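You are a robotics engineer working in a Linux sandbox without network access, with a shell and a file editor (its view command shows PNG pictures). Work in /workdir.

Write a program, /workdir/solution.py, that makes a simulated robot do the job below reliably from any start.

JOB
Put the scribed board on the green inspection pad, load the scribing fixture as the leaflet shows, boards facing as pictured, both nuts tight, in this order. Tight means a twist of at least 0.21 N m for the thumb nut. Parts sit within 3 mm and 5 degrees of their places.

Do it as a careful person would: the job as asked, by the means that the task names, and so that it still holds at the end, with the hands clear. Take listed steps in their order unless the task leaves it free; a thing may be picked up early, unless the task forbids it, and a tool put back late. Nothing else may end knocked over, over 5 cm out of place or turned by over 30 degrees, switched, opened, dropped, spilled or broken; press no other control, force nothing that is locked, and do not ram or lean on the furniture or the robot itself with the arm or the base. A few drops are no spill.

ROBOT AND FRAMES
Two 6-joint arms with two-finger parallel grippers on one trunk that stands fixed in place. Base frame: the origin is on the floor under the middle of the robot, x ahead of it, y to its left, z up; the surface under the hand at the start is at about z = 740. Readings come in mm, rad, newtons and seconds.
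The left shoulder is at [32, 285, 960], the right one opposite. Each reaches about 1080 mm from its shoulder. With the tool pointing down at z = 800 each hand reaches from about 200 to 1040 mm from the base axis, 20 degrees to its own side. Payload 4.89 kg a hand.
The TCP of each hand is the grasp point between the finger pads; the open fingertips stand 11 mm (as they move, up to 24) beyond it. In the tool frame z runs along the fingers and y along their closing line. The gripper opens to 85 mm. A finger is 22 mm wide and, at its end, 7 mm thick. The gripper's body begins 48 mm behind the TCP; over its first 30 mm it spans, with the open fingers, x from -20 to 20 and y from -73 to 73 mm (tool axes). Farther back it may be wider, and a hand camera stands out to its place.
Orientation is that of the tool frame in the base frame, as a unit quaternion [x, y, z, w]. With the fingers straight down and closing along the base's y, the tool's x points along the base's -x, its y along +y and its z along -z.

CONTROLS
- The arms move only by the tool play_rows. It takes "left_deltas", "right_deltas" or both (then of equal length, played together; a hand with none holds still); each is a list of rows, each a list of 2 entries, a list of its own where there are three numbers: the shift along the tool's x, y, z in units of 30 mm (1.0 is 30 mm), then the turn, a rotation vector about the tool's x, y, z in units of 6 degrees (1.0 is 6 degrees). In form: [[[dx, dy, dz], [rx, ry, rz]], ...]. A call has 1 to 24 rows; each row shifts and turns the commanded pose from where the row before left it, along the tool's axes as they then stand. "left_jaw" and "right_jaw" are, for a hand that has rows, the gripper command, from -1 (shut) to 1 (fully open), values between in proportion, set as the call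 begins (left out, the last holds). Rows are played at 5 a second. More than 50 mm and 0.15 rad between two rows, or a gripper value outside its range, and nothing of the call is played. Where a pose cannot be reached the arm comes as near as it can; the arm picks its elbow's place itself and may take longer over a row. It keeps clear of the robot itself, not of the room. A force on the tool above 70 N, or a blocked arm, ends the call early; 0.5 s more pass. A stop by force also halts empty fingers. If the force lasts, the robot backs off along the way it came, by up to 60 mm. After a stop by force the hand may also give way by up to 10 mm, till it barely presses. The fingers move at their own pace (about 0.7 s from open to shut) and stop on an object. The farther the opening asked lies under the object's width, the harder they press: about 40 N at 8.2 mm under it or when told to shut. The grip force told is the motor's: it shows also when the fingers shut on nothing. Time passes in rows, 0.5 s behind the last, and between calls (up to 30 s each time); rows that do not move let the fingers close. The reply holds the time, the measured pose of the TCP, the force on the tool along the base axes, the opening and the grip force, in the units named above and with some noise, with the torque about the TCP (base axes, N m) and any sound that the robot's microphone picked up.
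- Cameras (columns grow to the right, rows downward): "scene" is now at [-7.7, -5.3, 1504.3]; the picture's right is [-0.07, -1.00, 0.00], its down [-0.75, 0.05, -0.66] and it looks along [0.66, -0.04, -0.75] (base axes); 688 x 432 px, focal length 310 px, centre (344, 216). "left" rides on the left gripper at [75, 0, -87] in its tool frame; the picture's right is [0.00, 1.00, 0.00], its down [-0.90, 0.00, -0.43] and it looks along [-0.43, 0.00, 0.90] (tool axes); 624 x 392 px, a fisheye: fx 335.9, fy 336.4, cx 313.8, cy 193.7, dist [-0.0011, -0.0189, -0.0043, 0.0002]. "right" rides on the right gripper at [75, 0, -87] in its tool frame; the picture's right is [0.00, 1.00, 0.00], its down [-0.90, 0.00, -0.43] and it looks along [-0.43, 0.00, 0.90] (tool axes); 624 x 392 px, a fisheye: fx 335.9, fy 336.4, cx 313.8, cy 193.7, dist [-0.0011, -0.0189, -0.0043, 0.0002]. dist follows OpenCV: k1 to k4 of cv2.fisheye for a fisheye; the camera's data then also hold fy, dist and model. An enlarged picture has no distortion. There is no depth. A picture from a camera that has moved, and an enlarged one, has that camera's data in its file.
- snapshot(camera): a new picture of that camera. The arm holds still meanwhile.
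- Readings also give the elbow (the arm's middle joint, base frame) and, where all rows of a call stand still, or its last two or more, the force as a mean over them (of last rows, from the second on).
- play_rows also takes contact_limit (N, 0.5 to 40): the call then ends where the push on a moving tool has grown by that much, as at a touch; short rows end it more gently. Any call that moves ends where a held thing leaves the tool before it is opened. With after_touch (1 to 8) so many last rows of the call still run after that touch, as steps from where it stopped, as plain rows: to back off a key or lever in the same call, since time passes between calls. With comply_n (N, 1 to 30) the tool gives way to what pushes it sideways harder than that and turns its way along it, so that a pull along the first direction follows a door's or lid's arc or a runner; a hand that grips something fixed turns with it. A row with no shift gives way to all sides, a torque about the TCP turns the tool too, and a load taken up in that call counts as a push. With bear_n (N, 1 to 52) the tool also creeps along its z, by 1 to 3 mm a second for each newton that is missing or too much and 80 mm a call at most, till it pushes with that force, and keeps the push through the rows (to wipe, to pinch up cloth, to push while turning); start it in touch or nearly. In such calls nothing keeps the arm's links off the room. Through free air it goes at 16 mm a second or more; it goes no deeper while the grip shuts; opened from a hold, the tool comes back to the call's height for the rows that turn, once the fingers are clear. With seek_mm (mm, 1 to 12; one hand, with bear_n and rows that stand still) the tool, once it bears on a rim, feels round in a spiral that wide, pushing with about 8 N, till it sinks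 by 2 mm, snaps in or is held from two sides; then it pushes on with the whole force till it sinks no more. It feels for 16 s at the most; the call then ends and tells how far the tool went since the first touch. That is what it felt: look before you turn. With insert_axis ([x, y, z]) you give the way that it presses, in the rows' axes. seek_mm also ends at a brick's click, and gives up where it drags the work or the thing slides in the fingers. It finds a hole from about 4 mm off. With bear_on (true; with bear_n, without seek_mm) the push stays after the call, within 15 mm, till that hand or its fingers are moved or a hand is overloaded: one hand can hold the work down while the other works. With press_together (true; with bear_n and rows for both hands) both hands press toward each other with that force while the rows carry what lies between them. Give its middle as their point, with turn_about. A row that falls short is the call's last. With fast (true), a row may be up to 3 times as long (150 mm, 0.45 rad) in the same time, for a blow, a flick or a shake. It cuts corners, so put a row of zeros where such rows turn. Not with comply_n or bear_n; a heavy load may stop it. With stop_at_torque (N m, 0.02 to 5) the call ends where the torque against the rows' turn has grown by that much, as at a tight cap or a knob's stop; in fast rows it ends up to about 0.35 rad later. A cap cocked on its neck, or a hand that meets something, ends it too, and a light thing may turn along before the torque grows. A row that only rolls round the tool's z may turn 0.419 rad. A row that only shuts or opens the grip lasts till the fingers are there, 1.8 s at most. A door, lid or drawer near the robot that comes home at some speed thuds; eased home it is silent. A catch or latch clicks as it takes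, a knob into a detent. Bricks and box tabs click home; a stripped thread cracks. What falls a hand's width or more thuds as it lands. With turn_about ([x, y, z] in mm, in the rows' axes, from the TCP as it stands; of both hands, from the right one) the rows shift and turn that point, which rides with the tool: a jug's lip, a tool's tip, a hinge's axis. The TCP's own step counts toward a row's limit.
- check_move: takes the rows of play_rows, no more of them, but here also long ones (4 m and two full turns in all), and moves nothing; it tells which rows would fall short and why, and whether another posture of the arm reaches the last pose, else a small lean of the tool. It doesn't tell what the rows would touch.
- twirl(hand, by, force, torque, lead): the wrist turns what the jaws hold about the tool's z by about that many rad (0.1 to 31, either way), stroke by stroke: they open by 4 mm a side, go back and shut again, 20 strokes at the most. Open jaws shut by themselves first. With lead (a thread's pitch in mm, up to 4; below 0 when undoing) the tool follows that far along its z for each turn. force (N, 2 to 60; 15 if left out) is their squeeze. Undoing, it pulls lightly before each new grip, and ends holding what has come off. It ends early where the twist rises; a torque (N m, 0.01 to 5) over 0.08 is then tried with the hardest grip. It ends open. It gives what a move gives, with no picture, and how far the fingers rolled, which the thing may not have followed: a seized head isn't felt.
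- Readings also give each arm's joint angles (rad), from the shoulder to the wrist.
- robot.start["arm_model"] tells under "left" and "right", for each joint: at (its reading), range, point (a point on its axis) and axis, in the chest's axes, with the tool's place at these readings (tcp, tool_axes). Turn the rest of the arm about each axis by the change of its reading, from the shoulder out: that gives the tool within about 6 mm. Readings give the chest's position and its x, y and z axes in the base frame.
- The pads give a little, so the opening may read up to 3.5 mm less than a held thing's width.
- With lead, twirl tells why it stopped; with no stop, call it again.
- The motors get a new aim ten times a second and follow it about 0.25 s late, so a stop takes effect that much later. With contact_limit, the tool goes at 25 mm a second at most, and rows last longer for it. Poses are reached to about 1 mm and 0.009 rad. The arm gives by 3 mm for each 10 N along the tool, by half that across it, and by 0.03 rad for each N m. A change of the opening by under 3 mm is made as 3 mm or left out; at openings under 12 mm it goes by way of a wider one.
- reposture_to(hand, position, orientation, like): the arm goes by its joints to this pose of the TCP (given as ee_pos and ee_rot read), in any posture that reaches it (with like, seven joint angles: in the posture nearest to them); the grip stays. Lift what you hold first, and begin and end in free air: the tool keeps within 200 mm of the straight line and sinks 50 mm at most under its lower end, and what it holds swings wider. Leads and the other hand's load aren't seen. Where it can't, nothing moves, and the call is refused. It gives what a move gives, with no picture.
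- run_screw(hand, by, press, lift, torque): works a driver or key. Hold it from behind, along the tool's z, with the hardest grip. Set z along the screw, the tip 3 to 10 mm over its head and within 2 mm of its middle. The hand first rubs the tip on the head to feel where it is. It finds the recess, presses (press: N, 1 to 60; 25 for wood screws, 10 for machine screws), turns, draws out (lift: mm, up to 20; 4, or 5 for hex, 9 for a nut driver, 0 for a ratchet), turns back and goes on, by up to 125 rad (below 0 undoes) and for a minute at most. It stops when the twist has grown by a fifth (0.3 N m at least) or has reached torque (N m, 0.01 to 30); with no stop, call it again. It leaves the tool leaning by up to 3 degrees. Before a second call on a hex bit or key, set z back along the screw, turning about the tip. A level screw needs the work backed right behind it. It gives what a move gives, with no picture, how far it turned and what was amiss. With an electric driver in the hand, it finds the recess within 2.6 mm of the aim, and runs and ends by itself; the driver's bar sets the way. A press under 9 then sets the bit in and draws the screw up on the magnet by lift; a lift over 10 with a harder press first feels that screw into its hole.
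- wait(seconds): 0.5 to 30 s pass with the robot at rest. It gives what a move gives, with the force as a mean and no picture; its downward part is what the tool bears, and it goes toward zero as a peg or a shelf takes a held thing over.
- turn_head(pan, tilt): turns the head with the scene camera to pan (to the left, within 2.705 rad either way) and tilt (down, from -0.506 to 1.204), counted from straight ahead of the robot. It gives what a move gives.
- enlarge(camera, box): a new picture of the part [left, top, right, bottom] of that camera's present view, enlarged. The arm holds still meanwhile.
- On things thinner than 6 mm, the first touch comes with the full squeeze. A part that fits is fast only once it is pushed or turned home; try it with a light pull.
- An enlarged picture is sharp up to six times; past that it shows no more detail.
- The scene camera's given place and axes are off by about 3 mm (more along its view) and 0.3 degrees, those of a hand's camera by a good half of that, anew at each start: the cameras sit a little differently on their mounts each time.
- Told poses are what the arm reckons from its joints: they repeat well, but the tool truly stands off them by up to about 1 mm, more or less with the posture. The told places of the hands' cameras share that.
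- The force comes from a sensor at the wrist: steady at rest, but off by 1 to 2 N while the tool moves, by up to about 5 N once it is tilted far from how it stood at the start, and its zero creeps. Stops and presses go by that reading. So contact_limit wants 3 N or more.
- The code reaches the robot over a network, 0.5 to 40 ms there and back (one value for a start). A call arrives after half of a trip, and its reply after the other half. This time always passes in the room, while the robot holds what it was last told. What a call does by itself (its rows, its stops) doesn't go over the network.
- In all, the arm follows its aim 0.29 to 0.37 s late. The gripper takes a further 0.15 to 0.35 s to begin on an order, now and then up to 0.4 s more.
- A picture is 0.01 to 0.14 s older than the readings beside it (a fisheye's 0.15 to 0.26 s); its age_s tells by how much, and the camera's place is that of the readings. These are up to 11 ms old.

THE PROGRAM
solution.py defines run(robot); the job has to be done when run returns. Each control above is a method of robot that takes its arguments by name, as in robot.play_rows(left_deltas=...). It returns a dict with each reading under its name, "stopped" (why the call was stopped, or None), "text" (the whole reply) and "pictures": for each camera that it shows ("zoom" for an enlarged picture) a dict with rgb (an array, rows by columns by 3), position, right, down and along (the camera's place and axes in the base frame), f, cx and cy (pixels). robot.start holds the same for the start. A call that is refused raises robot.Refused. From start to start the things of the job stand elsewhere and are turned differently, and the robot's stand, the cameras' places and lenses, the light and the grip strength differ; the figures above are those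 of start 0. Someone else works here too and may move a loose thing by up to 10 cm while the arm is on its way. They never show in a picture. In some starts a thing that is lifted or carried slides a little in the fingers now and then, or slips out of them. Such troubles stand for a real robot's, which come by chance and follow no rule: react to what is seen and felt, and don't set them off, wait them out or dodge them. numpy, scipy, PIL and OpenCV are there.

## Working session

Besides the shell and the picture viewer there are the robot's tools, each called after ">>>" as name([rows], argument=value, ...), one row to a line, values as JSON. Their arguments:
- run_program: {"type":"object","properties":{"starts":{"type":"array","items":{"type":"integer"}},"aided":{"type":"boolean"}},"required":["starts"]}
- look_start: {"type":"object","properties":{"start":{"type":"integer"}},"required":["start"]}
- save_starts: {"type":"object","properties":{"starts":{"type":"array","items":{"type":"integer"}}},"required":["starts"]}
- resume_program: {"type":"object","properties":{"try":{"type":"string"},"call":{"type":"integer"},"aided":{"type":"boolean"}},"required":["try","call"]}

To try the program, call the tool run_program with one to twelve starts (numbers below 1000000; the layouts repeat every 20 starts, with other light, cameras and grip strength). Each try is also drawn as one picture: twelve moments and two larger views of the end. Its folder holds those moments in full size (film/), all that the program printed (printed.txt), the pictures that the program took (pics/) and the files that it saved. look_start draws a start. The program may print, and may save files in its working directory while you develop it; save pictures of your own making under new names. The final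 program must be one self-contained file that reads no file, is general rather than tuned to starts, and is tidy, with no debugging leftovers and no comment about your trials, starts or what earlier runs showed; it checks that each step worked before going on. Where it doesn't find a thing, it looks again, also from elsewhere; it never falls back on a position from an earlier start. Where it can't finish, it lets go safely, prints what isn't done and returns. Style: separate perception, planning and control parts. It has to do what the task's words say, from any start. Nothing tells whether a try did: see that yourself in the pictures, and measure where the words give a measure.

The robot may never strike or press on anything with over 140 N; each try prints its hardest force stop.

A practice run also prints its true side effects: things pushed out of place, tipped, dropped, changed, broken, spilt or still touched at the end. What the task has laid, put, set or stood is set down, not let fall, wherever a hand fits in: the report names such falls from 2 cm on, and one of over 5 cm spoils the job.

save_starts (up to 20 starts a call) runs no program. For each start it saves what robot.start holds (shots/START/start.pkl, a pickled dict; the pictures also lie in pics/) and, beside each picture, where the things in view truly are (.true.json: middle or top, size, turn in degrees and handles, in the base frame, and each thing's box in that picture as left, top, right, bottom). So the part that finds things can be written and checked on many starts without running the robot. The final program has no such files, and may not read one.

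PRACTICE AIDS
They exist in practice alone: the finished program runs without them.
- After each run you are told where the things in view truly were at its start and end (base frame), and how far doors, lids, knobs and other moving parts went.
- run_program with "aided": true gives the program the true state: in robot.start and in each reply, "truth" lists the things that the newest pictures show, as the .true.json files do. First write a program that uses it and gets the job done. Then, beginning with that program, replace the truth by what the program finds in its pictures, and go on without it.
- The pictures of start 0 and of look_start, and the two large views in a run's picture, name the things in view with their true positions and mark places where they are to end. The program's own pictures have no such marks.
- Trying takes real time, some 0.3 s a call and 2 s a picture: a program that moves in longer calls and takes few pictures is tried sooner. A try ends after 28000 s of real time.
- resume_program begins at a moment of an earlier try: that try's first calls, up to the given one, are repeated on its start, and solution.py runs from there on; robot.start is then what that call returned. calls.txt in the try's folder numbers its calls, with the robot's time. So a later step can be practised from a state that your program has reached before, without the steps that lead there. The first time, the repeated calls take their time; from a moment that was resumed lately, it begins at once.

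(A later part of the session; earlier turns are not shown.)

```bash
cd /workdir && cat build.sh && wc -l src/*.py dev/*.py && cat src/10_geometry.py src/20_perception.py
```

```text
#!/bin/bash
cd /workdir; cat src/*.py > solution.py; [ "$1" = final ] || cat dev/dbg.py >> solution.py; python3 -m py_compile solution.py && wc -l solution.py; date
  123 src/10_geometry.py
  398 src/20_perception.py
  178 src/30_planning.py
  117 src/40_control.py
  203 src/50_task.py
   39 dev/dbg.py
   40 dev/e1.py
   38 dev/e2.py
   38 dev/e3.py
   14 dev/e4.py
   31 dev/lib0.py
   18 dev/mont.py
   25 dev/t_scene.py
   10 dev/tile.py
   35 dev/util.py
 1307 total
"""Unload the scribed board and load the scribing fixture as its leaflet shows.

Order of work: scribed board to the green pad, six copper boards into the nests
(large copper field toward the fence), two locating pins into the bushes, the
window mask over pins and studs, two thumb nuts screwed tight.

Lengths are in mm and angles in rad. A pose is a 4 x 4 matrix. The frame of a
part lies in the middle of its top face, with z up.
"""
from collections import namedtuple

import cv2
import numpy as np
from scipy.optimize import least_squares
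from scipy.spatial.transform import Rotation

# =============================================================================
# Geometry: poses and the dimensions of the things
# =============================================================================

TABLE_Z = 740.0
POINT_DOWN = np.diag([-1.0, 1.0, -1.0, 1.0])

# The fixture's frame lies level with the nests' tops, x toward the fence.
NEST_HEIGHT = 24.0
BASE_HALF, BASE_TOP = (80.0, 138.0), -10.0
NESTS = [(x, y) for x in (36.0, -36.0) for y in (-64.0, 0.0, 64.0)]
NEST_HALF = (23.0, 11.0)
NEST_DOTS = np.array([(x + d, y, 0.0) for x, y in NESTS for d in (-14, 0, 14)])
GUIDE_PINS = [(x + i * a, y + j * b) for x, y in NESTS for a, b in ((29, 13), (21, 21))
              for i in (-1, 1) for j in (-1, 1)]
GUIDE_TOP = 4.0
BUSHES, BUSH_RADIUS, BUSH_TOP = [(-52.0, 113.0), (52.0, -113.0)], 9.0, 2.0
STUDS, STUD_TOP, SPACER_RADIUS, SPACER_TOP = [(0.0, 113.0), (0.0, -113.0)], 22.0, 8.0, 5.0
FENCE_X, FENCE_TOP = (80.0, 92.0), 26.0

# The leaflet leans back somewhere behind this line of the fixture's frame.
LEAFLET_FOOT, LEAFLET_SLOPE, LEAFLET_SPAN, LEAFLET_HEIGHT = 108.0, 0.5, (-225.0, 340.0), 270.0

BOARD_HALF, BOARD_THICKNESS = (27.0, 19.0), 1.6
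BOARD_COPPER = [(13.0, 0.0, 11.0, 16.0)] + [(-14.0, y, 10.0, 3.5) for y in (-12.5, 0, 12.5)]
SCRIBED_COPPER = [(x, y, 6.0, 6.5) for x in (-18, 0, 18) for y in (-9.5, 9.5)]
FEED_HEIGHT, PAD_HEIGHT, PAD_HALF = 18.0, 2.0, (45.0, 75.0)

PIN_RADIUS, PIN_LENGTH, PIN_CHAMFER = 5.0, 44.0, 1.5
HOLDER_HALF, HOLDER_HEIGHT, HOLDER_FLOOR, HOLDER_HOLES = (95.0, 22.5), 16.0, 4.0, (27.0, 72.0)

MASK_HALF, MASK_HEIGHT, MASK_SEAT = (70.0, 130.0), 6.3, 8.0
MASK_WINDOWS = [(x, y, 17.0, 15.0) for x, y in NESTS]
MASK_HOLES = [(x, y, 5.5) for x, y in BUSHES] + [(x, y, 4.25) for x, y in STUDS]
HANDLE_HALF, HANDLE_HEIGHT = (6.0, 32.0), 23.7

NUT_RADIUS, NUT_HEIGHT, NUT_RIM, NUT_BORE, THREAD_PITCH = 13.8, 14.6, 10.0, 3.25, 1.0


def pose(position=(0.0, 0.0, 0.0), yaw=0.0, turn=None):
    """Pose at a position, turned about z or by a rotation vector."""
    matrix = np.eye(4)
    matrix[:3, :3] = Rotation.from_rotvec([0, 0, yaw] if turn is None else turn).as_matrix()
    matrix[:3, 3] = position
    return matrix


def inverse(frame):
    return np.linalg.inv(frame)


def apply(frame, points):
    return np.asarray(points, float) @ frame[:3, :3].T + frame[:3, 3]


def shifted(frame, shift):
    """The pose moved along the base axes."""
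    return pose(shift) @ frame


def raised(frame, height):
    return shifted(frame, (0, 0, height))


def turn_between(first, second):
    """Rotation vector, in base axes, from the first pose to the second."""
    return Rotation.from_matrix(second[:3, :3] @ first[:3, :3].T).as_rotvec()


def yaw_of(frame):
    """Turn about the vertical that is left when the tilt is taken out."""
    return float(np.arctan2(frame[1, 0] - frame[0, 1], frame[0, 0] + frame[1, 1]))


def tilt_of(frame):
    return float(np.arccos(np.clip(frame[2, 2], -1, 1)))


def distance(first, second):
    """Level distance between two poses."""
    return float(np.linalg.norm(first[:2, 3] - second[:2, 3]))


def wrap(angle):
    return (angle + np.pi) % (2 * np.pi) - np.pi


def corners(half_x, half_y, heights=(0.0,)):
    return np.array([(i * half_x, j * half_y, z) for i in (-1, 1) for j in (-1, 1) for z in heights])


def tip_reach(opening):
    """How far the fingertips stand beyond the TCP; they swing on 57 mm links."""
    return np.sqrt(57.15 ** 2 - (opening / 2 - 6.0) ** 2) - 33.0


def gripper_boxes(opening):
    """Boxes (low corner, high corner) in the tool frame that enclose the gripper."""
    tip, inner = tip_reach(opening), opening / 2
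    boxes = [((-40, -73, -160), (40, 73, -48))]
    for half_width, thickness, start, end in ((11, 7.5, tip - 6, tip), (11, 11, tip - 12, tip - 5),
                                              (11, 14, tip - 40, tip - 11), (20, 34, -48, tip - 38)):
        boxes.append(((-half_width, inner, start), (half_width, inner + thickness, end)))
        boxes.append(((-half_width, -inner - thickness, start), (half_width, -inner, end)))
    return np.array(boxes, float)


# =============================================================================
# Perception: pictures in, poses out
# =============================================================================

TABLE_COLOUR = np.array([124.0, 129.0, 139.0])
HUES = {"copper": (5, 30, 0.38), "brass": (31, 66, 0.45), "green": (95, 165, 0.28),
        "blue": (200, 240, 0.36)}

Match = namedtuple("Match", "score pose")
Fit = namedtuple("Fit", "pose support")
Edges = namedtuple("Edges", "points along outward channel sign")


def camera_pose(picture):
    frame = pose(picture["position"])
    frame[:3, :3] = np.column_stack([picture["right"], picture["down"], picture["along"]])
    return frame


def to_pixels(lens, local):
    """Pixels of points given in a camera's frame, through its own lens."""
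    x, y, z = np.moveaxis(local, -1, 0)
    if lens.get("model") == "fisheye":
        radius = np.maximum(np.hypot(x, y), 1e-9)
        angle = np.arctan2(radius, z)
        scale = angle * np.polyval([*lens["dist"][::-1], 1.0], angle ** 2) / radius
    else:
        scale = 1.0 / np.maximum(z, 1e-3)
    return np.stack([lens["cx"] + lens["f"] * x * scale,
                     lens["cy"] + lens.get("fy", lens["f"]) * y * scale], -1)


def sample(image, pixels, outside=None):
    """Image values at the pixels; beyond the image, the given value or the nearest."""
    pixels = pixels.astype(np.float32)
    return cv2.remap(image, pixels[..., 0], pixels[..., 1], cv2.INTER_LINEAR, borderValue=outside or 0,
                     borderMode=cv2.BORDER_REPLICATE if outside is None else cv2.BORDER_CONSTANT)


def white_balance(picture):
    """Channel gains that give the table top its known colour."""
    grid = np.mgrid[330:760:6, -520:520:6]
    table = np.stack([grid[0], grid[1], np.full(grid[0].shape, TABLE_Z)], -1)
    pixels = to_pixels(picture, apply(inverse(camera_pose(picture)), table))
    colours = sample(picture["rgb"], pixels, 0).reshape(-1, 3).astype(float)
    colours = colours[(colours.min(1) > 55) & (colours.min(1) > 0.72 * colours.max(1))]
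    return TABLE_COLOUR / np.median(colours, axis=0)


class View:
    """A white-balanced picture with the pose of its camera."""

    def __init__(self, picture, gains, mount=np.eye(4), tool=None, opening=None):
        self.lens = picture
        self.told = camera_pose(picture)
        self.pose = self.told @ mount
        self.tool, self.opening = tool, opening
        self.rgb = cv2.GaussianBlur((picture["rgb"] * gains).astype(np.float32), (0, 0), 0.8)
        self._channels = {}

    @property
    def eye(self):
        return self.pose[:3, 3]

    def project(self, points):
        return to_pixels(self.lens, apply(inverse(self.pose), points))

    def scale(self, point):
        """Pixels per mm at a point."""
        return self.lens["f"] / max(apply(inverse(self.pose), point)[2], 1.0)

    def at_height(self, point, z):
        """The point of height z on the same line of sight."""
        ray = point - self.eye
        return self.eye + ray * (z - self.eye[2]) / ray[2]

    def sees(self, points):
        """Which points are in the picture and not behind the hand's own gripper."""
        pixels = self.project(points)
        height, width = self.rgb.shape[:2]
        seen = np.all((pixels > 4) & (pixels < (width - 5, height - 5)), axis=-1)
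        if self.tool is not None:
            eye = apply(inverse(self.tool), self.eye)
            rays = apply(inverse(self.tool), points) - eye + 1e-9
            for low, high in gripper_boxes(self.opening):
                first, second = (low - 0.7 - eye) / rays, (high + 0.7 - eye) / rays
                enter = np.minimum(first, second).max(-1)
                seen &= ~((enter < np.maximum(first, second).min(-1)) & (enter < 1))
        return seen

    def channel(self, name):
        if name not in self._channels:
            self._channels[name] = self._make_channel(name).astype(np.float32)
        return self._channels[name]

    def _make_channel(self, name):
        red, green, blue = np.moveaxis(self.rgb, -1, 0)
        if name in HUES:
            low, high, least = HUES[name]
            hue, saturation, value = np.moveaxis(cv2.cvtColor(self.rgb, cv2.COLOR_RGB2HSV), -1, 0)
            return (hue > low) & (hue < high) & (saturation > least) & (value > 40)
        return {"grey": lambda: (red + green + blue) / 3, "white": lambda: blue,
                "yellowness": lambda: (red + green) / 2 - blue, "blueness": lambda: blue - red,
                "dark": lambda: np.clip((120 - self.channel("grey")) / 40, 0, 1)}[name]()

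    def rectify(self, name, frame, half, step):
        """A channel on the x-y plane of a frame; rows run along x, columns along y."""
        counts = np.round(np.array(half) / step).astype(int)
        grid = np.mgrid[-counts[0]:counts[0] + 1, -counts[1]:counts[1] + 1] * step
        points = np.stack([grid[0], grid[1], np.zeros(grid[0].shape)], -1)
        image = self.channel(name)
        blur = 0.4 * step * self.scale(frame[:3, 3])
        if blur > 1:
            image = cv2.GaussianBlur(image, (0, 0), blur)
        outside = TABLE_COLOUR.mean() if name == "grey" else 0.0
        return sample(image, self.project(apply(frame, points)), outside), points


# ---- Finding things: patterns matched in rectified pictures ------------------

Pattern = namedtuple("Pattern", "channel radius step yaws least regions")


def in_rectangles(x, y, rectangles, margin=0.0):
    return np.any([(abs(x - cx) < hx + margin) & (abs(y - cy) < hy + margin)
                   for cx, cy, hx, hy in rectangles], axis=0)


def board_regions(copper):
    def regions(x, y):
        field = in_rectangles(x, y, copper)
        return field, in_rectangles(x, y, [(0, 0, *BOARD_HALF)], 1.0) & ~field
    return regions


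def slab_regions(half, margin, holes=()):
    def regions(x, y):
        solid = in_rectangles(x, y, [(0, 0, *half)])
        if holes:
            solid &= ~in_rectangles(x, y, holes)
        return solid, in_rectangles(x, y, [(0, 0, *half)], margin) & ~solid
    return regions


def fixture_regions(x, y):
    nests = in_rectangles(x, y, [(*nest, *NEST_HALF) for nest in NESTS])
    return in_rectangles(x, y, [(0, 0, *BASE_HALF)], -8.0) & ~nests, nests


def nut_regions(x, y):
    radius = np.hypot(x, y)
    return (radius > 5) & (radius < NUT_RADIUS), (radius > NUT_RADIUS + 6) & (radius < 24)


def degrees(start, stop, step):
    return np.radians(np.arange(start, stop, step))


FIXTURE_PATTERN = Pattern("dark", 160, 2.0, degrees(-45, 46, 3), 0.6, fixture_regions)
PAD_PATTERN = Pattern("green", 105, 2.0, degrees(-90, 90, 5), 0.5, slab_regions(PAD_HALF, 10))
MASK_PATTERN = Pattern("blue", 165, 2.0, degrees(-90, 90, 2), 0.55,
                       slab_regions(MASK_HALF, 10, MASK_WINDOWS))
HOLDER_PATTERN = Pattern("grey", 115, 1.5, degrees(0, 180, 2), 30, slab_regions(HOLDER_HALF, 10))
BOARD_PATTERN = Pattern("copper", 35, 1.0, degrees(0, 360, 4), 0.5, board_regions(BOARD_COPPER))
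SCRIBED_PATTERN = Pattern("copper", 35, 1.0, degrees(-90, 90, 4), 0.5, board_regions(SCRIBED_COPPER))
NUT_PATTERN = Pattern("brass", 25, 1.0, [0.0], 0.6, nut_regions)


def match(view, pattern, centre, half, apart):
    """Places on a level plane where the pattern fits, best first.

    The score is the channel's mean inside the pattern less its mean around it.
    """
    frame = pose(centre)
    image, points = view.rectify(pattern.channel, frame, np.add(half, (pattern.radius,) * 2),
                                 pattern.step)
    count = int(round(pattern.radius / pattern.step))
    u, v = np.mgrid[-count:count + 1, -count:count + 1] * pattern.step
    points = points[count:-count, count:-count]
    scores, yaws = np.full(points.shape[:2], -np.inf), np.zeros(points.shape[:2])
    for yaw in pattern.yaws:
        c, s = np.cos(yaw), np.sin(yaw)
        inside, around = pattern.regions(c * u + s * v, c * v - s * u)
        weights = (inside / inside.sum() - around / around.sum()).astype(np.float32)
        score = cv2.matchTemplate(image, weights, cv2.TM_CCORR)
        yaws[score > scores] = yaw
        scores = np.maximum(scores, score)
    found = []
    while scores.max() > pattern.least:
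        best = np.unravel_index(scores.argmax(), scores.shape)
        near = np.linalg.norm(points - points[best], axis=-1)
        top = (near < 4 * pattern.step) & (scores > 0.98 * scores[best])
        found.append(Match(scores[best], pose(apply(frame, points[top].mean(0)), yaws[best])))
        scores[near < apart] = -np.inf
    return found


def shown_on_leaflet(view, point, fixture):
    """Whether the line of sight to a point passes where the leaflet may stand."""
    eye, target = apply(inverse(fixture), [view.eye, point]) + (0, 0, NEST_HEIGHT)
    before, behind = (p[0] - LEAFLET_FOOT - LEAFLET_SLOPE * p[2] for p in (eye, target))
    if before >= 0 or behind <= 0:
        return False
    crossing = eye + (target - eye) * before / (before - behind)
    return LEAFLET_SPAN[0] < crossing[1] < LEAFLET_SPAN[1] and crossing[2] < LEAFLET_HEIGHT


# ---- Measuring things: outlines fitted to the edges in pictures --------------

def line_edges(start, end, outward, channel, sign, spacing):
    """Edge points on a line; with sign 1 the channel falls outward, with 0 either way."""
    start, end = np.array(start, float), np.array(end, float)
    length = np.linalg.norm(end - start)
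    shares = np.linspace(1.2 / length, 1 - 1.2 / length, max(2, int(length / spacing)))[:, None]
    ones = np.ones_like(shares)
    return Edges(start + shares * (end - start), ones * (end - start) / length,
                 ones * np.array(outward, float), channel, sign)


def rectangle_edges(rectangle, channel, sign, spacing):
    x, y, hx, hy = rectangle
    return ([line_edges((x + i * hx, y - hy, 0), (x + i * hx, y + hy, 0), (i, 0, 0), channel, sign, spacing)
             for i in (-1, 1)] +
            [line_edges((x - hx, y + j * hy, 0), (x + hx, y + j * hy, 0), (0, j, 0), channel, sign, spacing)
             for j in (-1, 1)])


def arc_edges(centre, radius, channel, sign, count, middle=0.0, half_span=np.pi):
    angles = middle + half_span * (2 * (np.arange(count) + 0.5) / count - 1)
    outward = np.stack([np.cos(angles), np.sin(angles), np.zeros(count)], -1)
    return Edges(np.add(centre, radius * outward), np.cross((0, 0, 1.0), outward), outward, channel, sign)


def cylinder_edges(eye, radius, top, bottom, channel, sign, spacing):
    """Outline of a cylinder about z as seen from an eye above it."""
    facing = np.arctan2(eye[1], eye[0])
    grazing = np.arccos(min(radius / max(np.hypot(eye[0], eye[1]), 1e-6), 1.0))
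    count = int(np.pi * radius / spacing)
    edges = [arc_edges((0, 0, top), radius, channel, sign, count, facing + np.pi, np.pi - grazing)]
    if grazing > 1.0:
        edges.append(arc_edges((0, 0, bottom), radius, channel, sign, count, facing, grazing))
        for angle in (facing - grazing, facing + grazing):
            side = np.array([np.cos(angle), np.sin(angle), 0.0])
            edges.append(line_edges(radius * side + (0, 0, top), radius * side + (0, 0, bottom),
                                    side, channel, sign, spacing))
    return edges


def board_outline(copper):
    edges = [e for field in copper for e in rectangle_edges(field, "white", -1, 2.0)]
    return lambda eye: edges


def mask_outline(eye):
    """Edges of the mask's top face that hide what lies below them, as seen from the eye."""
    edges = rectangle_edges((0, 0, *MASK_HALF), "blueness", 1, 4.0)
    edges += [e for window in MASK_WINDOWS for e in rectangle_edges(window, "blueness", -1, 3.0)]
    edges += [arc_edges((x, y, 0), radius, "blueness", -1, 16) for x, y, radius in MASK_HOLES]
    clean = []
    for e in edges:
        rays = eye - e.points
        behind_handle = e.points + rays * (HANDLE_HEIGHT / rays[:, 2:])
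        hidden = np.any([in_rectangles(*(e.points + share * (behind_handle - e.points))[:, :2].T,
                                       [(0, 0, *HANDLE_HALF)], 1.5) for share in np.linspace(0, 1, 6)], axis=0)
        keep = (e.sign * np.sum(rays * e.outward, -1) < 0) & ~hidden
        clean.append(Edges(e.points[keep], e.along[keep], e.outward[keep], e.channel, e.sign))
    return clean


def nut_outline(eye):
    facing = np.arctan2(eye[1], eye[0])
    return (cylinder_edges(eye, NUT_RADIUS, -0.4, -NUT_RIM, "yellowness", 1, 1.2) +
            [arc_edges((0, 0, 0), NUT_BORE, "yellowness", -1, 30)] +
            [arc_edges((0, 0, -0.4), NUT_RADIUS, "yellowness", 1, 20, facing, 1.2)] * int(np.hypot(*eye[:2]) > 30))


def pin_outline(free_length):
    """Outline of a pin of which this length, from its top, is in the open."""
    def outline(eye):
        bottom = -min(free_length, PIN_LENGTH - PIN_CHAMFER)
        return (cylinder_edges(eye, PIN_RADIUS, -PIN_CHAMFER, bottom, "grey", 0, 0.8) +
                [arc_edges((0, 0, 0), PIN_RADIUS - PIN_CHAMFER, "grey", 0, 30)])
    return outline


def find_edge_points(view, frame, outline, reach):
    """Search the picture across each visible outline point for its edge.

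    Returns the outline points, the pixels found, the normals in the picture,
    the edges' signs and which of the points have an edge.
    """
    parts = [e for e in outline(apply(inverse(frame), view.eye)) if len(e.points)]
    points, along, outward = (np.vstack([e[k] for e in parts]) for k in range(3))
    names = np.concatenate([[e.channel] * len(e.points) for e in parts])
    signs = np.concatenate([[e.sign] * len(e.points) for e in parts])
    seen = view.sees(apply(frame, points))
    points, along, outward, names, signs = (a[seen] for a in (points, along, outward, names, signs))
    pixels = view.project(apply(frame, points))
    tangents = view.project(apply(frame, points + 0.05 * along)) - pixels
    tangents /= np.linalg.norm(tangents, axis=1, keepdims=True) + 1e-12
    normals = tangents[:, ::-1] * (1, -1)
    normals *= np.sign(np.sum(normals * (view.project(apply(frame, points + 0.05 * outward)) - pixels), 1))[:, None]

    span = int(np.ceil(reach * view.scale(frame[:3, 3]))) + 2
    steps = np.arange(-span - 1, span + 2)
    profiles = np.zeros((len(points), len(steps)))
    for name in set(names):
        rows = names == name
        for aside in (-2, 0, 2):
            middle = pixels[rows] + aside * tangents[rows]
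            profiles[rows] += sample(view.channel(name), middle[:, None] + steps[:, None] * normals[rows, None]) / 3
    slopes = profiles[:, :-2] - profiles[:, 2:]
    slopes = np.where(signs[:, None] == 0, abs(slopes), slopes * signs[:, None])
    peaks = (slopes[:, 1:-1] >= slopes[:, :-2]) & (slopes[:, 1:-1] >= slopes[:, 2:])
    merit = peaks * slopes[:, 1:-1] * np.exp(-(steps[2:-2] / span) ** 2)
    best, rows = merit.argmax(1) + 1, np.arange(len(points))
    before, peak, after = slopes[rows, best - 1], slopes[rows, best], slopes[rows, best + 1]
    offsets = steps[best + 1] + np.clip(0.5 * (before - after) / (before - 2 * peak + after - 1e-9), -1, 1)
    found = (merit.max(1, initial=0) > 0) & (peak > np.where(signs == 0, 3.0, 6.0))
    return points, pixels + offsets[:, None] * normals, normals, signs, found


def fit_outline(views, outline, start, freedom, reaches):
    """Move a pose till its outline lies on the edges in the pictures.

    freedom gives how far the pose may be off at the start: shifts along and
    turns about its own axes. Support is the share of the outline with an edge.
    """
    freedom = np.append(freedom, 0.5)
    change, support = np.zeros(7), 0.0

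    def placed(values):
        return start @ pose(values[:3], turn=values[3:6])

    for reach in reaches:
        searches = [(view, *find_edge_points(view, placed(change), outline, reach)) for view in views]
        found = np.concatenate([search[-1] for search in searches])
        if found.sum() < 15:
            return Fit(start, 0.0)
        pixel = 1.0 / np.mean([view.scale(start[:3, 3]) for view in views])

        def misses(values):
            frame = placed(values)
            return pixel * np.concatenate(
                [np.sum((view.project(apply(frame, points)) - pixels) * normals, 1) + signs * values[6]
                 for view, points, pixels, normals, signs, _ in searches])[found]

        width = max(0.2 * reach, 0.7 * pixel)
        for _ in range(4):
            miss = misses(change)
            slopes = np.column_stack([(misses(change + step) - miss) / 1e-5 for step in 1e-5 * np.eye(7)])
            weights = 1.0 / (1.0 + (miss / width) ** 2) ** 2 / (3 * width) ** 2
            normal = slopes.T @ (slopes * weights[:, None]) + np.diag(freedom ** -2.0)
            change = change - np.linalg.solve(normal, slopes.T @ (weights * miss) + change / freedom ** 2)
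        support = np.sum(abs(misses(change)) < max(0.25, 1.2 * pixel)) / len(found)
    return Fit(placed(change), float(support))


def find_dots(view, fixture):
    """The nests' dark dots that this view shows: their indices and their pixels."""
    indices, pixels = [], []
    for index in np.flatnonzero(view.sees(apply(fixture, NEST_DOTS))):
        frame = fixture @ pose(NEST_DOTS[index])
        patch, points = view.rectify("grey", frame, (6.0, 6.0), 0.15)
        level = np.median(patch)
        darkest = np.unravel_index(cv2.GaussianBlur(patch, (0, 0), 5).argmin(), patch.shape)
        radius = np.linalg.norm(points - points[darkest], axis=-1)
        ring = patch[(radius > 2.2) & (radius < 3.0)]
        if (abs(points[darkest]).max() > 3.8 or patch[darkest] > 0.7 * level or
                ring.min() < 0.8 * level or level < 90):
            continue
        weights = np.clip(0.9 * ring.mean() - patch, 0, None) * (radius < 2.2)
        indices.append(index)
        pixels.append(view.project(apply(frame, np.tensordot(weights, points, 2) / weights.sum())))
    return np.array(indices, int), np.array(pixels).reshape(-1, 2)


def calibrate(sightings, fixture):
    """Camera mounting error and fixture pose from the dots in several views.

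    The fixture's height is taken as given. Returns both and the typical miss in mm.
    """
    def unpack(values):
        return (pose(values[:3], turn=values[3:6]),
                fixture @ pose((values[6], values[7], 0), turn=values[8:11]))

    def misses(values):
        mount, frame = unpack(values)
        return np.concatenate([
            ((to_pixels(view.lens, apply(inverse(view.told @ mount) @ frame, NEST_DOTS[indices])) - pixels)
             / view.scale(frame[:3, 3])).ravel() for view, indices, pixels in sightings])

    spread = np.array([3, 3, 3, 0.005, 0.005, 0.005, 20, 20, 0.002, 0.002, 0.2])
    values = least_squares(lambda v: np.append(misses(v) / 0.3, v / spread), np.zeros(11),
                           loss="soft_l1", x_scale=spread).x
    return (*unpack(values), float(np.median(abs(misses(values)))))
```

```bash
cd /workdir && cat src/30_planning.py src/40_control.py
```

```text
# =============================================================================
# Planning: grasps, routes and free places
# =============================================================================

# size: half extents and depth of the part; width: across the jaws; depth: of the
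# fingertips under its top; squeeze: how far under its width the jaws are driven;
# grip_yaws: the hand's turns against the part; heights: where its top may be.
Kind = namedtuple("Kind", "name pattern outline size width depth squeeze grip_yaws heights")

BOARD = Kind("copper board", BOARD_PATTERN, board_outline(BOARD_COPPER), (*BOARD_HALF, BOARD_THICKNESS),
             38.0, 6.0, 4.0, (0.0, np.pi), (FEED_HEIGHT + 1.6, 2.0, NEST_HEIGHT + 4.0, 10.0))
SCRIBED = BOARD._replace(name="scribed board", pattern=SCRIBED_PATTERN, depth=4.0,
                         outline=board_outline(SCRIBED_COPPER), heights=(NEST_HEIGHT + 1.6, 2.0, 15.0))
PIN = Kind("locating pin", None, pin_outline(30.0), (PIN_RADIUS, PIN_RADIUS, PIN_LENGTH),
           10.0, 20.0, 10.0, tuple(degrees(0, 360, 10)), (HOLDER_FLOOR + PIN_LENGTH,))
MASK = Kind("window mask", MASK_PATTERN, mask_outline, (*MASK_HALF, MASK_HEIGHT),
            12.0, -3.0, 12.0, (np.pi / 2, -np.pi / 2), (MASK_HEIGHT, 20.0, 35.0))
NUT = Kind("thumb nut", NUT_PATTERN, nut_outline, (NUT_RADIUS, NUT_RADIUS, NUT_HEIGHT),
           27.6, 10.0, 9.0, tuple(degrees(0, 360, 5)), (NUT_HEIGHT, NUT_HEIGHT + 14.0, 40.0))

Grasp = namedtuple("Grasp", "pose opening clearance")

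TRAVEL_Z = TABLE_Z + 110.0
LOOK_Z = TABLE_Z + 160.0
PARKING = {"left": (470.0, 400.0, TABLE_Z + 300.0), "right": (470.0, -430.0, TABLE_Z + 300.0)}


def hand_pose(position, yaw=0.0):
    return pose(position, yaw) @ POINT_DOWN


def hand_yaw(tool):
    return yaw_of(tool @ POINT_DOWN)


class Wrist:
    """The last joint's angle for a hand that points down, from the arm's model."""

    def __init__(self, model, chest):
        self.origin = (np.array(model["point"][0]) + chest)[:2]
        radial = np.subtract(model["tcp"], model["point"][0])[:2]
        shoulder = np.array(model["axis"][1][:2])
        self.offset = radial @ shoulder * np.sign(radial[0] * shoulder[1] - radial[1] * shoulder[0])
        self.sense = np.sign(model["axis"][-1][2])
        self.limit = min(np.abs(model["range"][-1]))
        tool = pose(np.add(model["tcp"], chest))
        tool[:3, :3] = np.transpose(model["tool_axes"])
        self.zero = model["at"][-1] - self.sense * (hand_yaw(tool) - self._heading(tool))

    def _heading(self, tool):
        x, y = tool[:2, 3] - self.origin
        return np.arctan2(y, x) - np.arcsin(np.clip(self.offset / np.hypot(x, y), -1, 1))

    def angle(self, tool):
        return wrap(self.zero + self.sense * (hand_yaw(tool) - self._heading(tool)))

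    def margin(self, tool):
        return self.limit - abs(self.angle(tool))

    def yaw_change(self, start, end):
        """The turn from one pose to another that does not cross the joint's stop."""
        return (self.sense * (self.angle(end) - self.angle(start)) +
                self._heading(end) - self._heading(start))


def interpolate(start, end, yaw_change, step, turn_step):
    """Poses after start up to end, on a straight line, turning by yaw_change."""
    level_end = pose(yaw=-yaw_change) @ end
    lean = turn_between(start, level_end)
    shift = end[:3, 3] - start[:3, 3]
    count = int(np.ceil(max(np.linalg.norm(shift) / step,
                            (abs(yaw_change) + np.linalg.norm(lean)) / turn_step, 1)))
    poses = []
    for share in np.arange(1, count + 1) / count:
        between = pose(yaw=share * yaw_change) @ pose(turn=share * lean) @ start
        between[:3, 3] = start[:3, 3] + share * shift
        poses.append(between)
    return poses


def leaflet_clearance(tool, fixture, load=0.0):
    """Distance from the hand, its camera and a load of that radius to the leaflet's zone."""
    bodies = [((0, 0, 15), max(35.0, load)), ((0, 55, -50), 25), ((0, -55, -50), 25),
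              ((75, 0, -85), 32), ((0, 0, -140), 60)]
    gaps = []
    for centre, radius in bodies:
        x, y, z = apply(inverse(fixture) @ tool, centre) + (0, 0, NEST_HEIGHT)
        gaps.append(max(LEAFLET_FOOT + LEAFLET_SLOPE * z - x, LEAFLET_SPAN[0] - y, y - LEAFLET_SPAN[1],
                        z - LEAFLET_HEIGHT) - radius)
    return min(gaps)


def route(start, end, wrist, fixture, load=0.0):
    """Waypoints up, across and down; the crossing is drawn back from the leaflet as needed."""
    height = max(TRAVEL_Z, min(start[2, 3], end[2, 3]))
    up, over = (raised(p, max(0.0, height - p[2, 3])) for p in (start, end))
    if fixture is None:
        return [up, over, end]
    allowed = min(10.0, *(leaflet_clearance(p, fixture, load) - 1 for p in (up, over)))
    for lane in np.arange(max(up[0, 3], over[0, 3]), fixture[0, 3] - 200, -20.0):
        back, ahead = (shifted(p, (min(0.0, lane - p[0, 3]), 0, 0)) for p in (up, over))
        crossing = interpolate(back, ahead, wrist.yaw_change(back, ahead), 25.0, 0.25)
        if min(leaflet_clearance(p, fixture, load) for p in crossing) >= allowed:
            break
    return [up, back, ahead, over, end]


def slab_points(half, top, centre=(0.0, 0.0), spacing=3.0):
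    x, y = np.meshgrid(*(np.linspace(-h, h, int(2 * h / spacing) + 2) for h in half))
    return np.column_stack([x.ravel() + centre[0], y.ravel() + centre[1], np.full(x.size, top)])


def disc_points(radius, top, centre=(0.0, 0.0)):
    return np.vstack([arc_edges((*centre, top), r, "", 0, 24).points for r in (radius, radius / 2)])


def fixture_points():
    """Points on the fixture's upper surfaces, in its own frame."""
    fence = (FENCE_X[1] - FENCE_X[0]) / 2, BASE_HALF[1]
    return np.vstack([slab_points(BASE_HALF, BASE_TOP), slab_points(fence, FENCE_TOP, (np.mean(FENCE_X), 0))] +
                     [slab_points((11, 9), -NEST_HEIGHT + 8, (0, y)) for y in (-147, 147)] +
                     [slab_points(NEST_HALF, 0.0, nest) for nest in NESTS] +
                     [disc_points(1.75, GUIDE_TOP, pin) for pin in GUIDE_PINS] +
                     [disc_points(BUSH_RADIUS, BUSH_TOP, bush) for bush in BUSHES] +
                     [disc_points(SPACER_RADIUS, SPACER_TOP, stud) for stud in STUDS] +
                     [disc_points(3.0, STUD_TOP, stud) for stud in STUDS])


def part_points(kind, frame):
    """Points on a part's upper surfaces, in the base frame."""
    if kind in (NUT, PIN):
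        return apply(frame, disc_points(kind.size[0], 0.0))
    points = slab_points(kind.size[:2], 0.0)
    if kind is MASK:
        points = np.vstack([points, slab_points(HANDLE_HALF, HANDLE_HEIGHT)])
    return apply(frame, points)


def finger_clearance(tool, opening, width, obstacles):
    """Least distance to the obstacles while the hand comes down and shuts on a width."""
    boxes = np.stack([gripper_boxes(opening), gripper_boxes(width)])
    low, high = boxes[:, :, 0].min(0), boxes[:, :, 1].max(0)
    low[:, 2] = -np.inf
    points = apply(inverse(tool), obstacles)[:, None]
    return np.linalg.norm(np.maximum(np.maximum(low - points, points - high), 0), axis=-1).min(initial=99.0)


def grasp_pose(kind, part, grip_yaw, depth):
    """Tool pose that has the shut fingertips that deep under the part's top."""
    return part @ hand_pose((0, 0, tip_reach(kind.width) - depth), grip_yaw)


def plan_grasp(kind, part, obstacles, wrist, fixture, goal=None):
    """The grasp with most room and the easiest wrist, both here and at the part's goal."""
    obstacles = obstacles[np.linalg.norm(obstacles[:, :2] - part[:2, 3], axis=1) < 70]
    depths = [kind.depth] + ([7.0, 4.0] if kind is NUT else [])
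    options = []
    for grip_yaw in kind.grip_yaws:
        for depth in depths:
            tool = grasp_pose(kind, part, grip_yaw, depth)
            tools = [tool] + ([] if goal is None else [grasp_pose(kind, goal, grip_yaw, depth)])
            merit = sum(200 * min(wrist.margin(t) - 0.12, 0) - 0.5 * abs(hand_yaw(t)) * (1 + index) +
                        0.2 * min(leaflet_clearance(t, fixture) - 25, 0) for index, t in enumerate(tools))
            for play in (12.0, 6.0):
                clearance = finger_clearance(tool, kind.width + play, kind.width, obstacles)
                options.append((merit + 6 * min(clearance, 2.0) + min(clearance, 4.0) + 0.5 * depth + 0.15 * play,
                                Grasp(tool, kind.width + play, clearance)))
    return max(options, key=lambda option: option[0])[1]


def free_spot(obstacles, fixture, radius):
    """A bare place on the table in front of the fixture, on the right hand's side."""
    grid = np.mgrid[-300:-110:20, -340:0:20].reshape(2, -1).T
    spots = apply(fixture, np.column_stack([grid, np.full(len(grid), -NEST_HEIGHT)]))
    room = np.array([np.linalg.norm(obstacles[:, :2] - spot[:2], axis=1).min() for spot in spots])
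    return spots[np.argmax(np.minimum(room, radius + 70) - 0.05 * np.linalg.norm(grid, axis=1))]


# =============================================================================
# Control: cameras and hands
# =============================================================================

STILL = [[0.0, 0.0, 0.0], [0.0, 0.0, 0.0]]


class Trouble(Exception):
    """A step went wrong, and may be tried again."""


class Impasse(Exception):
    """The job cannot be finished."""


class Camera:
    """Takes enlarged pictures of places in the room."""

    def __init__(self, robot, name):
        self.robot, self.name = robot, name
        self.lens = robot.start["pictures"][name]
        self.gains = white_balance(self.lens)
        self.mount = np.eye(4)

    def view(self, told, points, tool=None, opening=None):
        """A view that covers the points as far as the camera, at its told pose, can."""
        size = np.array(self.lens["rgb"].shape[1::-1])
        pixels = to_pixels(self.lens, apply(inverse(told @ self.mount), points))
        low, high = np.clip(pixels.min(0), 0, size), np.clip(pixels.max(0), 0, size)
        half = np.maximum((high - low) / 2, 45)
        middle = np.clip((low + high) / 2, half, size - half)
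        box = [int(round(value)) for value in (*(middle - half), *(middle + half))]
        picture = self.robot.enlarge(camera=self.name, box=box)["pictures"]["zoom"]
        return View(picture, self.gains, self.mount, tool, opening)


class Hand:
    """One arm with its gripper and camera. aim is the pose last asked of it."""

    def __init__(self, robot, side):
        self.robot, self.side = robot, side
        self._read(robot.start)
        self.aim = self.pose
        self.wrist = Wrist(robot.start["arm_model"][side], np.array(robot.start["chest position"]))
        self.camera = Camera(robot, side)
        self._camera_in_tool = inverse(self.pose) @ camera_pose(self.camera.lens)

    def _read(self, reply):
        self.pose = pose(reply[f"{self.side}_ee_pos"],
                         turn=Rotation.from_quat(reply[f"{self.side}_ee_rot"]).as_rotvec())
        self.force = np.array(reply[f"{self.side}_wrist_force"])
        self.torque = np.array(reply[f"{self.side}_torque"])
        self.opening = reply[f"{self.side}_opening"]
        self.grip_force = reply[f"{self.side}_grasp_force"]
        self.reply = reply
        return reply["stopped"]

    def _play(self, rows, **options):
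        """Play rows in as many calls as it takes; returns why they stopped, if they did."""
        for first in range(0, len(rows), 24):
            stopped = self._read(self.robot.play_rows(**{f"{self.side}_deltas": rows[first:first + 24]}, **options))
            if stopped:
                self.aim = self.pose
                return stopped
        return None

    def follow(self, waypoints, step=40.0, **options):
        """Go through the waypoints in straight lines; returns why it stopped, if it did."""
        rows = []
        for waypoint in waypoints:
            if np.allclose(waypoint, self.aim, atol=1e-4):
                continue
            yaw_change = self.wrist.yaw_change(self.aim, waypoint)
            for target in interpolate(self.aim, waypoint, yaw_change, step, 0.14):
                delta = inverse(self.aim) @ target
                rows.append([(delta[:3, 3] / 30.0).tolist(),
                             (turn_between(np.eye(4), delta) / np.radians(6.0)).tolist()])
                self.aim = target
        return self._play(rows + [STILL], **options)

    def move(self, waypoints, step=40.0):
        """Follow waypoints through free air."""
        stopped = self.follow(waypoints, step)
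        if stopped or np.linalg.norm(self.pose[:3, 3] - self.aim[:3, 3]) > 5:
            self.aim = self.pose
            raise Trouble(f"the {self.side} hand did not arrive: {stopped or 'out of reach'}")

    def settle(self, target):
        """Move to a pose nearby, and correct till the readings agree with it."""
        self.move([target], 10.0)
        for _ in range(3):
            miss = np.abs(self.pose[:3, 3] - target[:3, 3])
            if miss[:2].max() < 0.56 and np.abs(turn_between(self.pose, target)).max() < 0.006:
                break
            self.aim = self.pose
            self.move([target], 10.0)

    def feel(self, target, limit=4.0, step=1.5):
        """Move slowly toward a pose; returns whether something stopped the hand first."""
        return bool(self.follow([target], step, contact_limit=limit))

    def jaws(self, opening):
        self._play([STILL], **{f"{self.side}_jaw": float(np.clip(opening / 42.5 - 1, -1, 1))})
        self.rest()

    def rest(self):
        self._read(self.robot.wait(seconds=0.5))

    def twirl(self, **options):
        self._read(self.robot.twirl(hand=self.side, **options))
        self.aim = self.pose
        return self.reply

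    def view(self, points):
        return self.camera.view(self.pose @ self._camera_in_tool, points, self.pose, self.opening)
```

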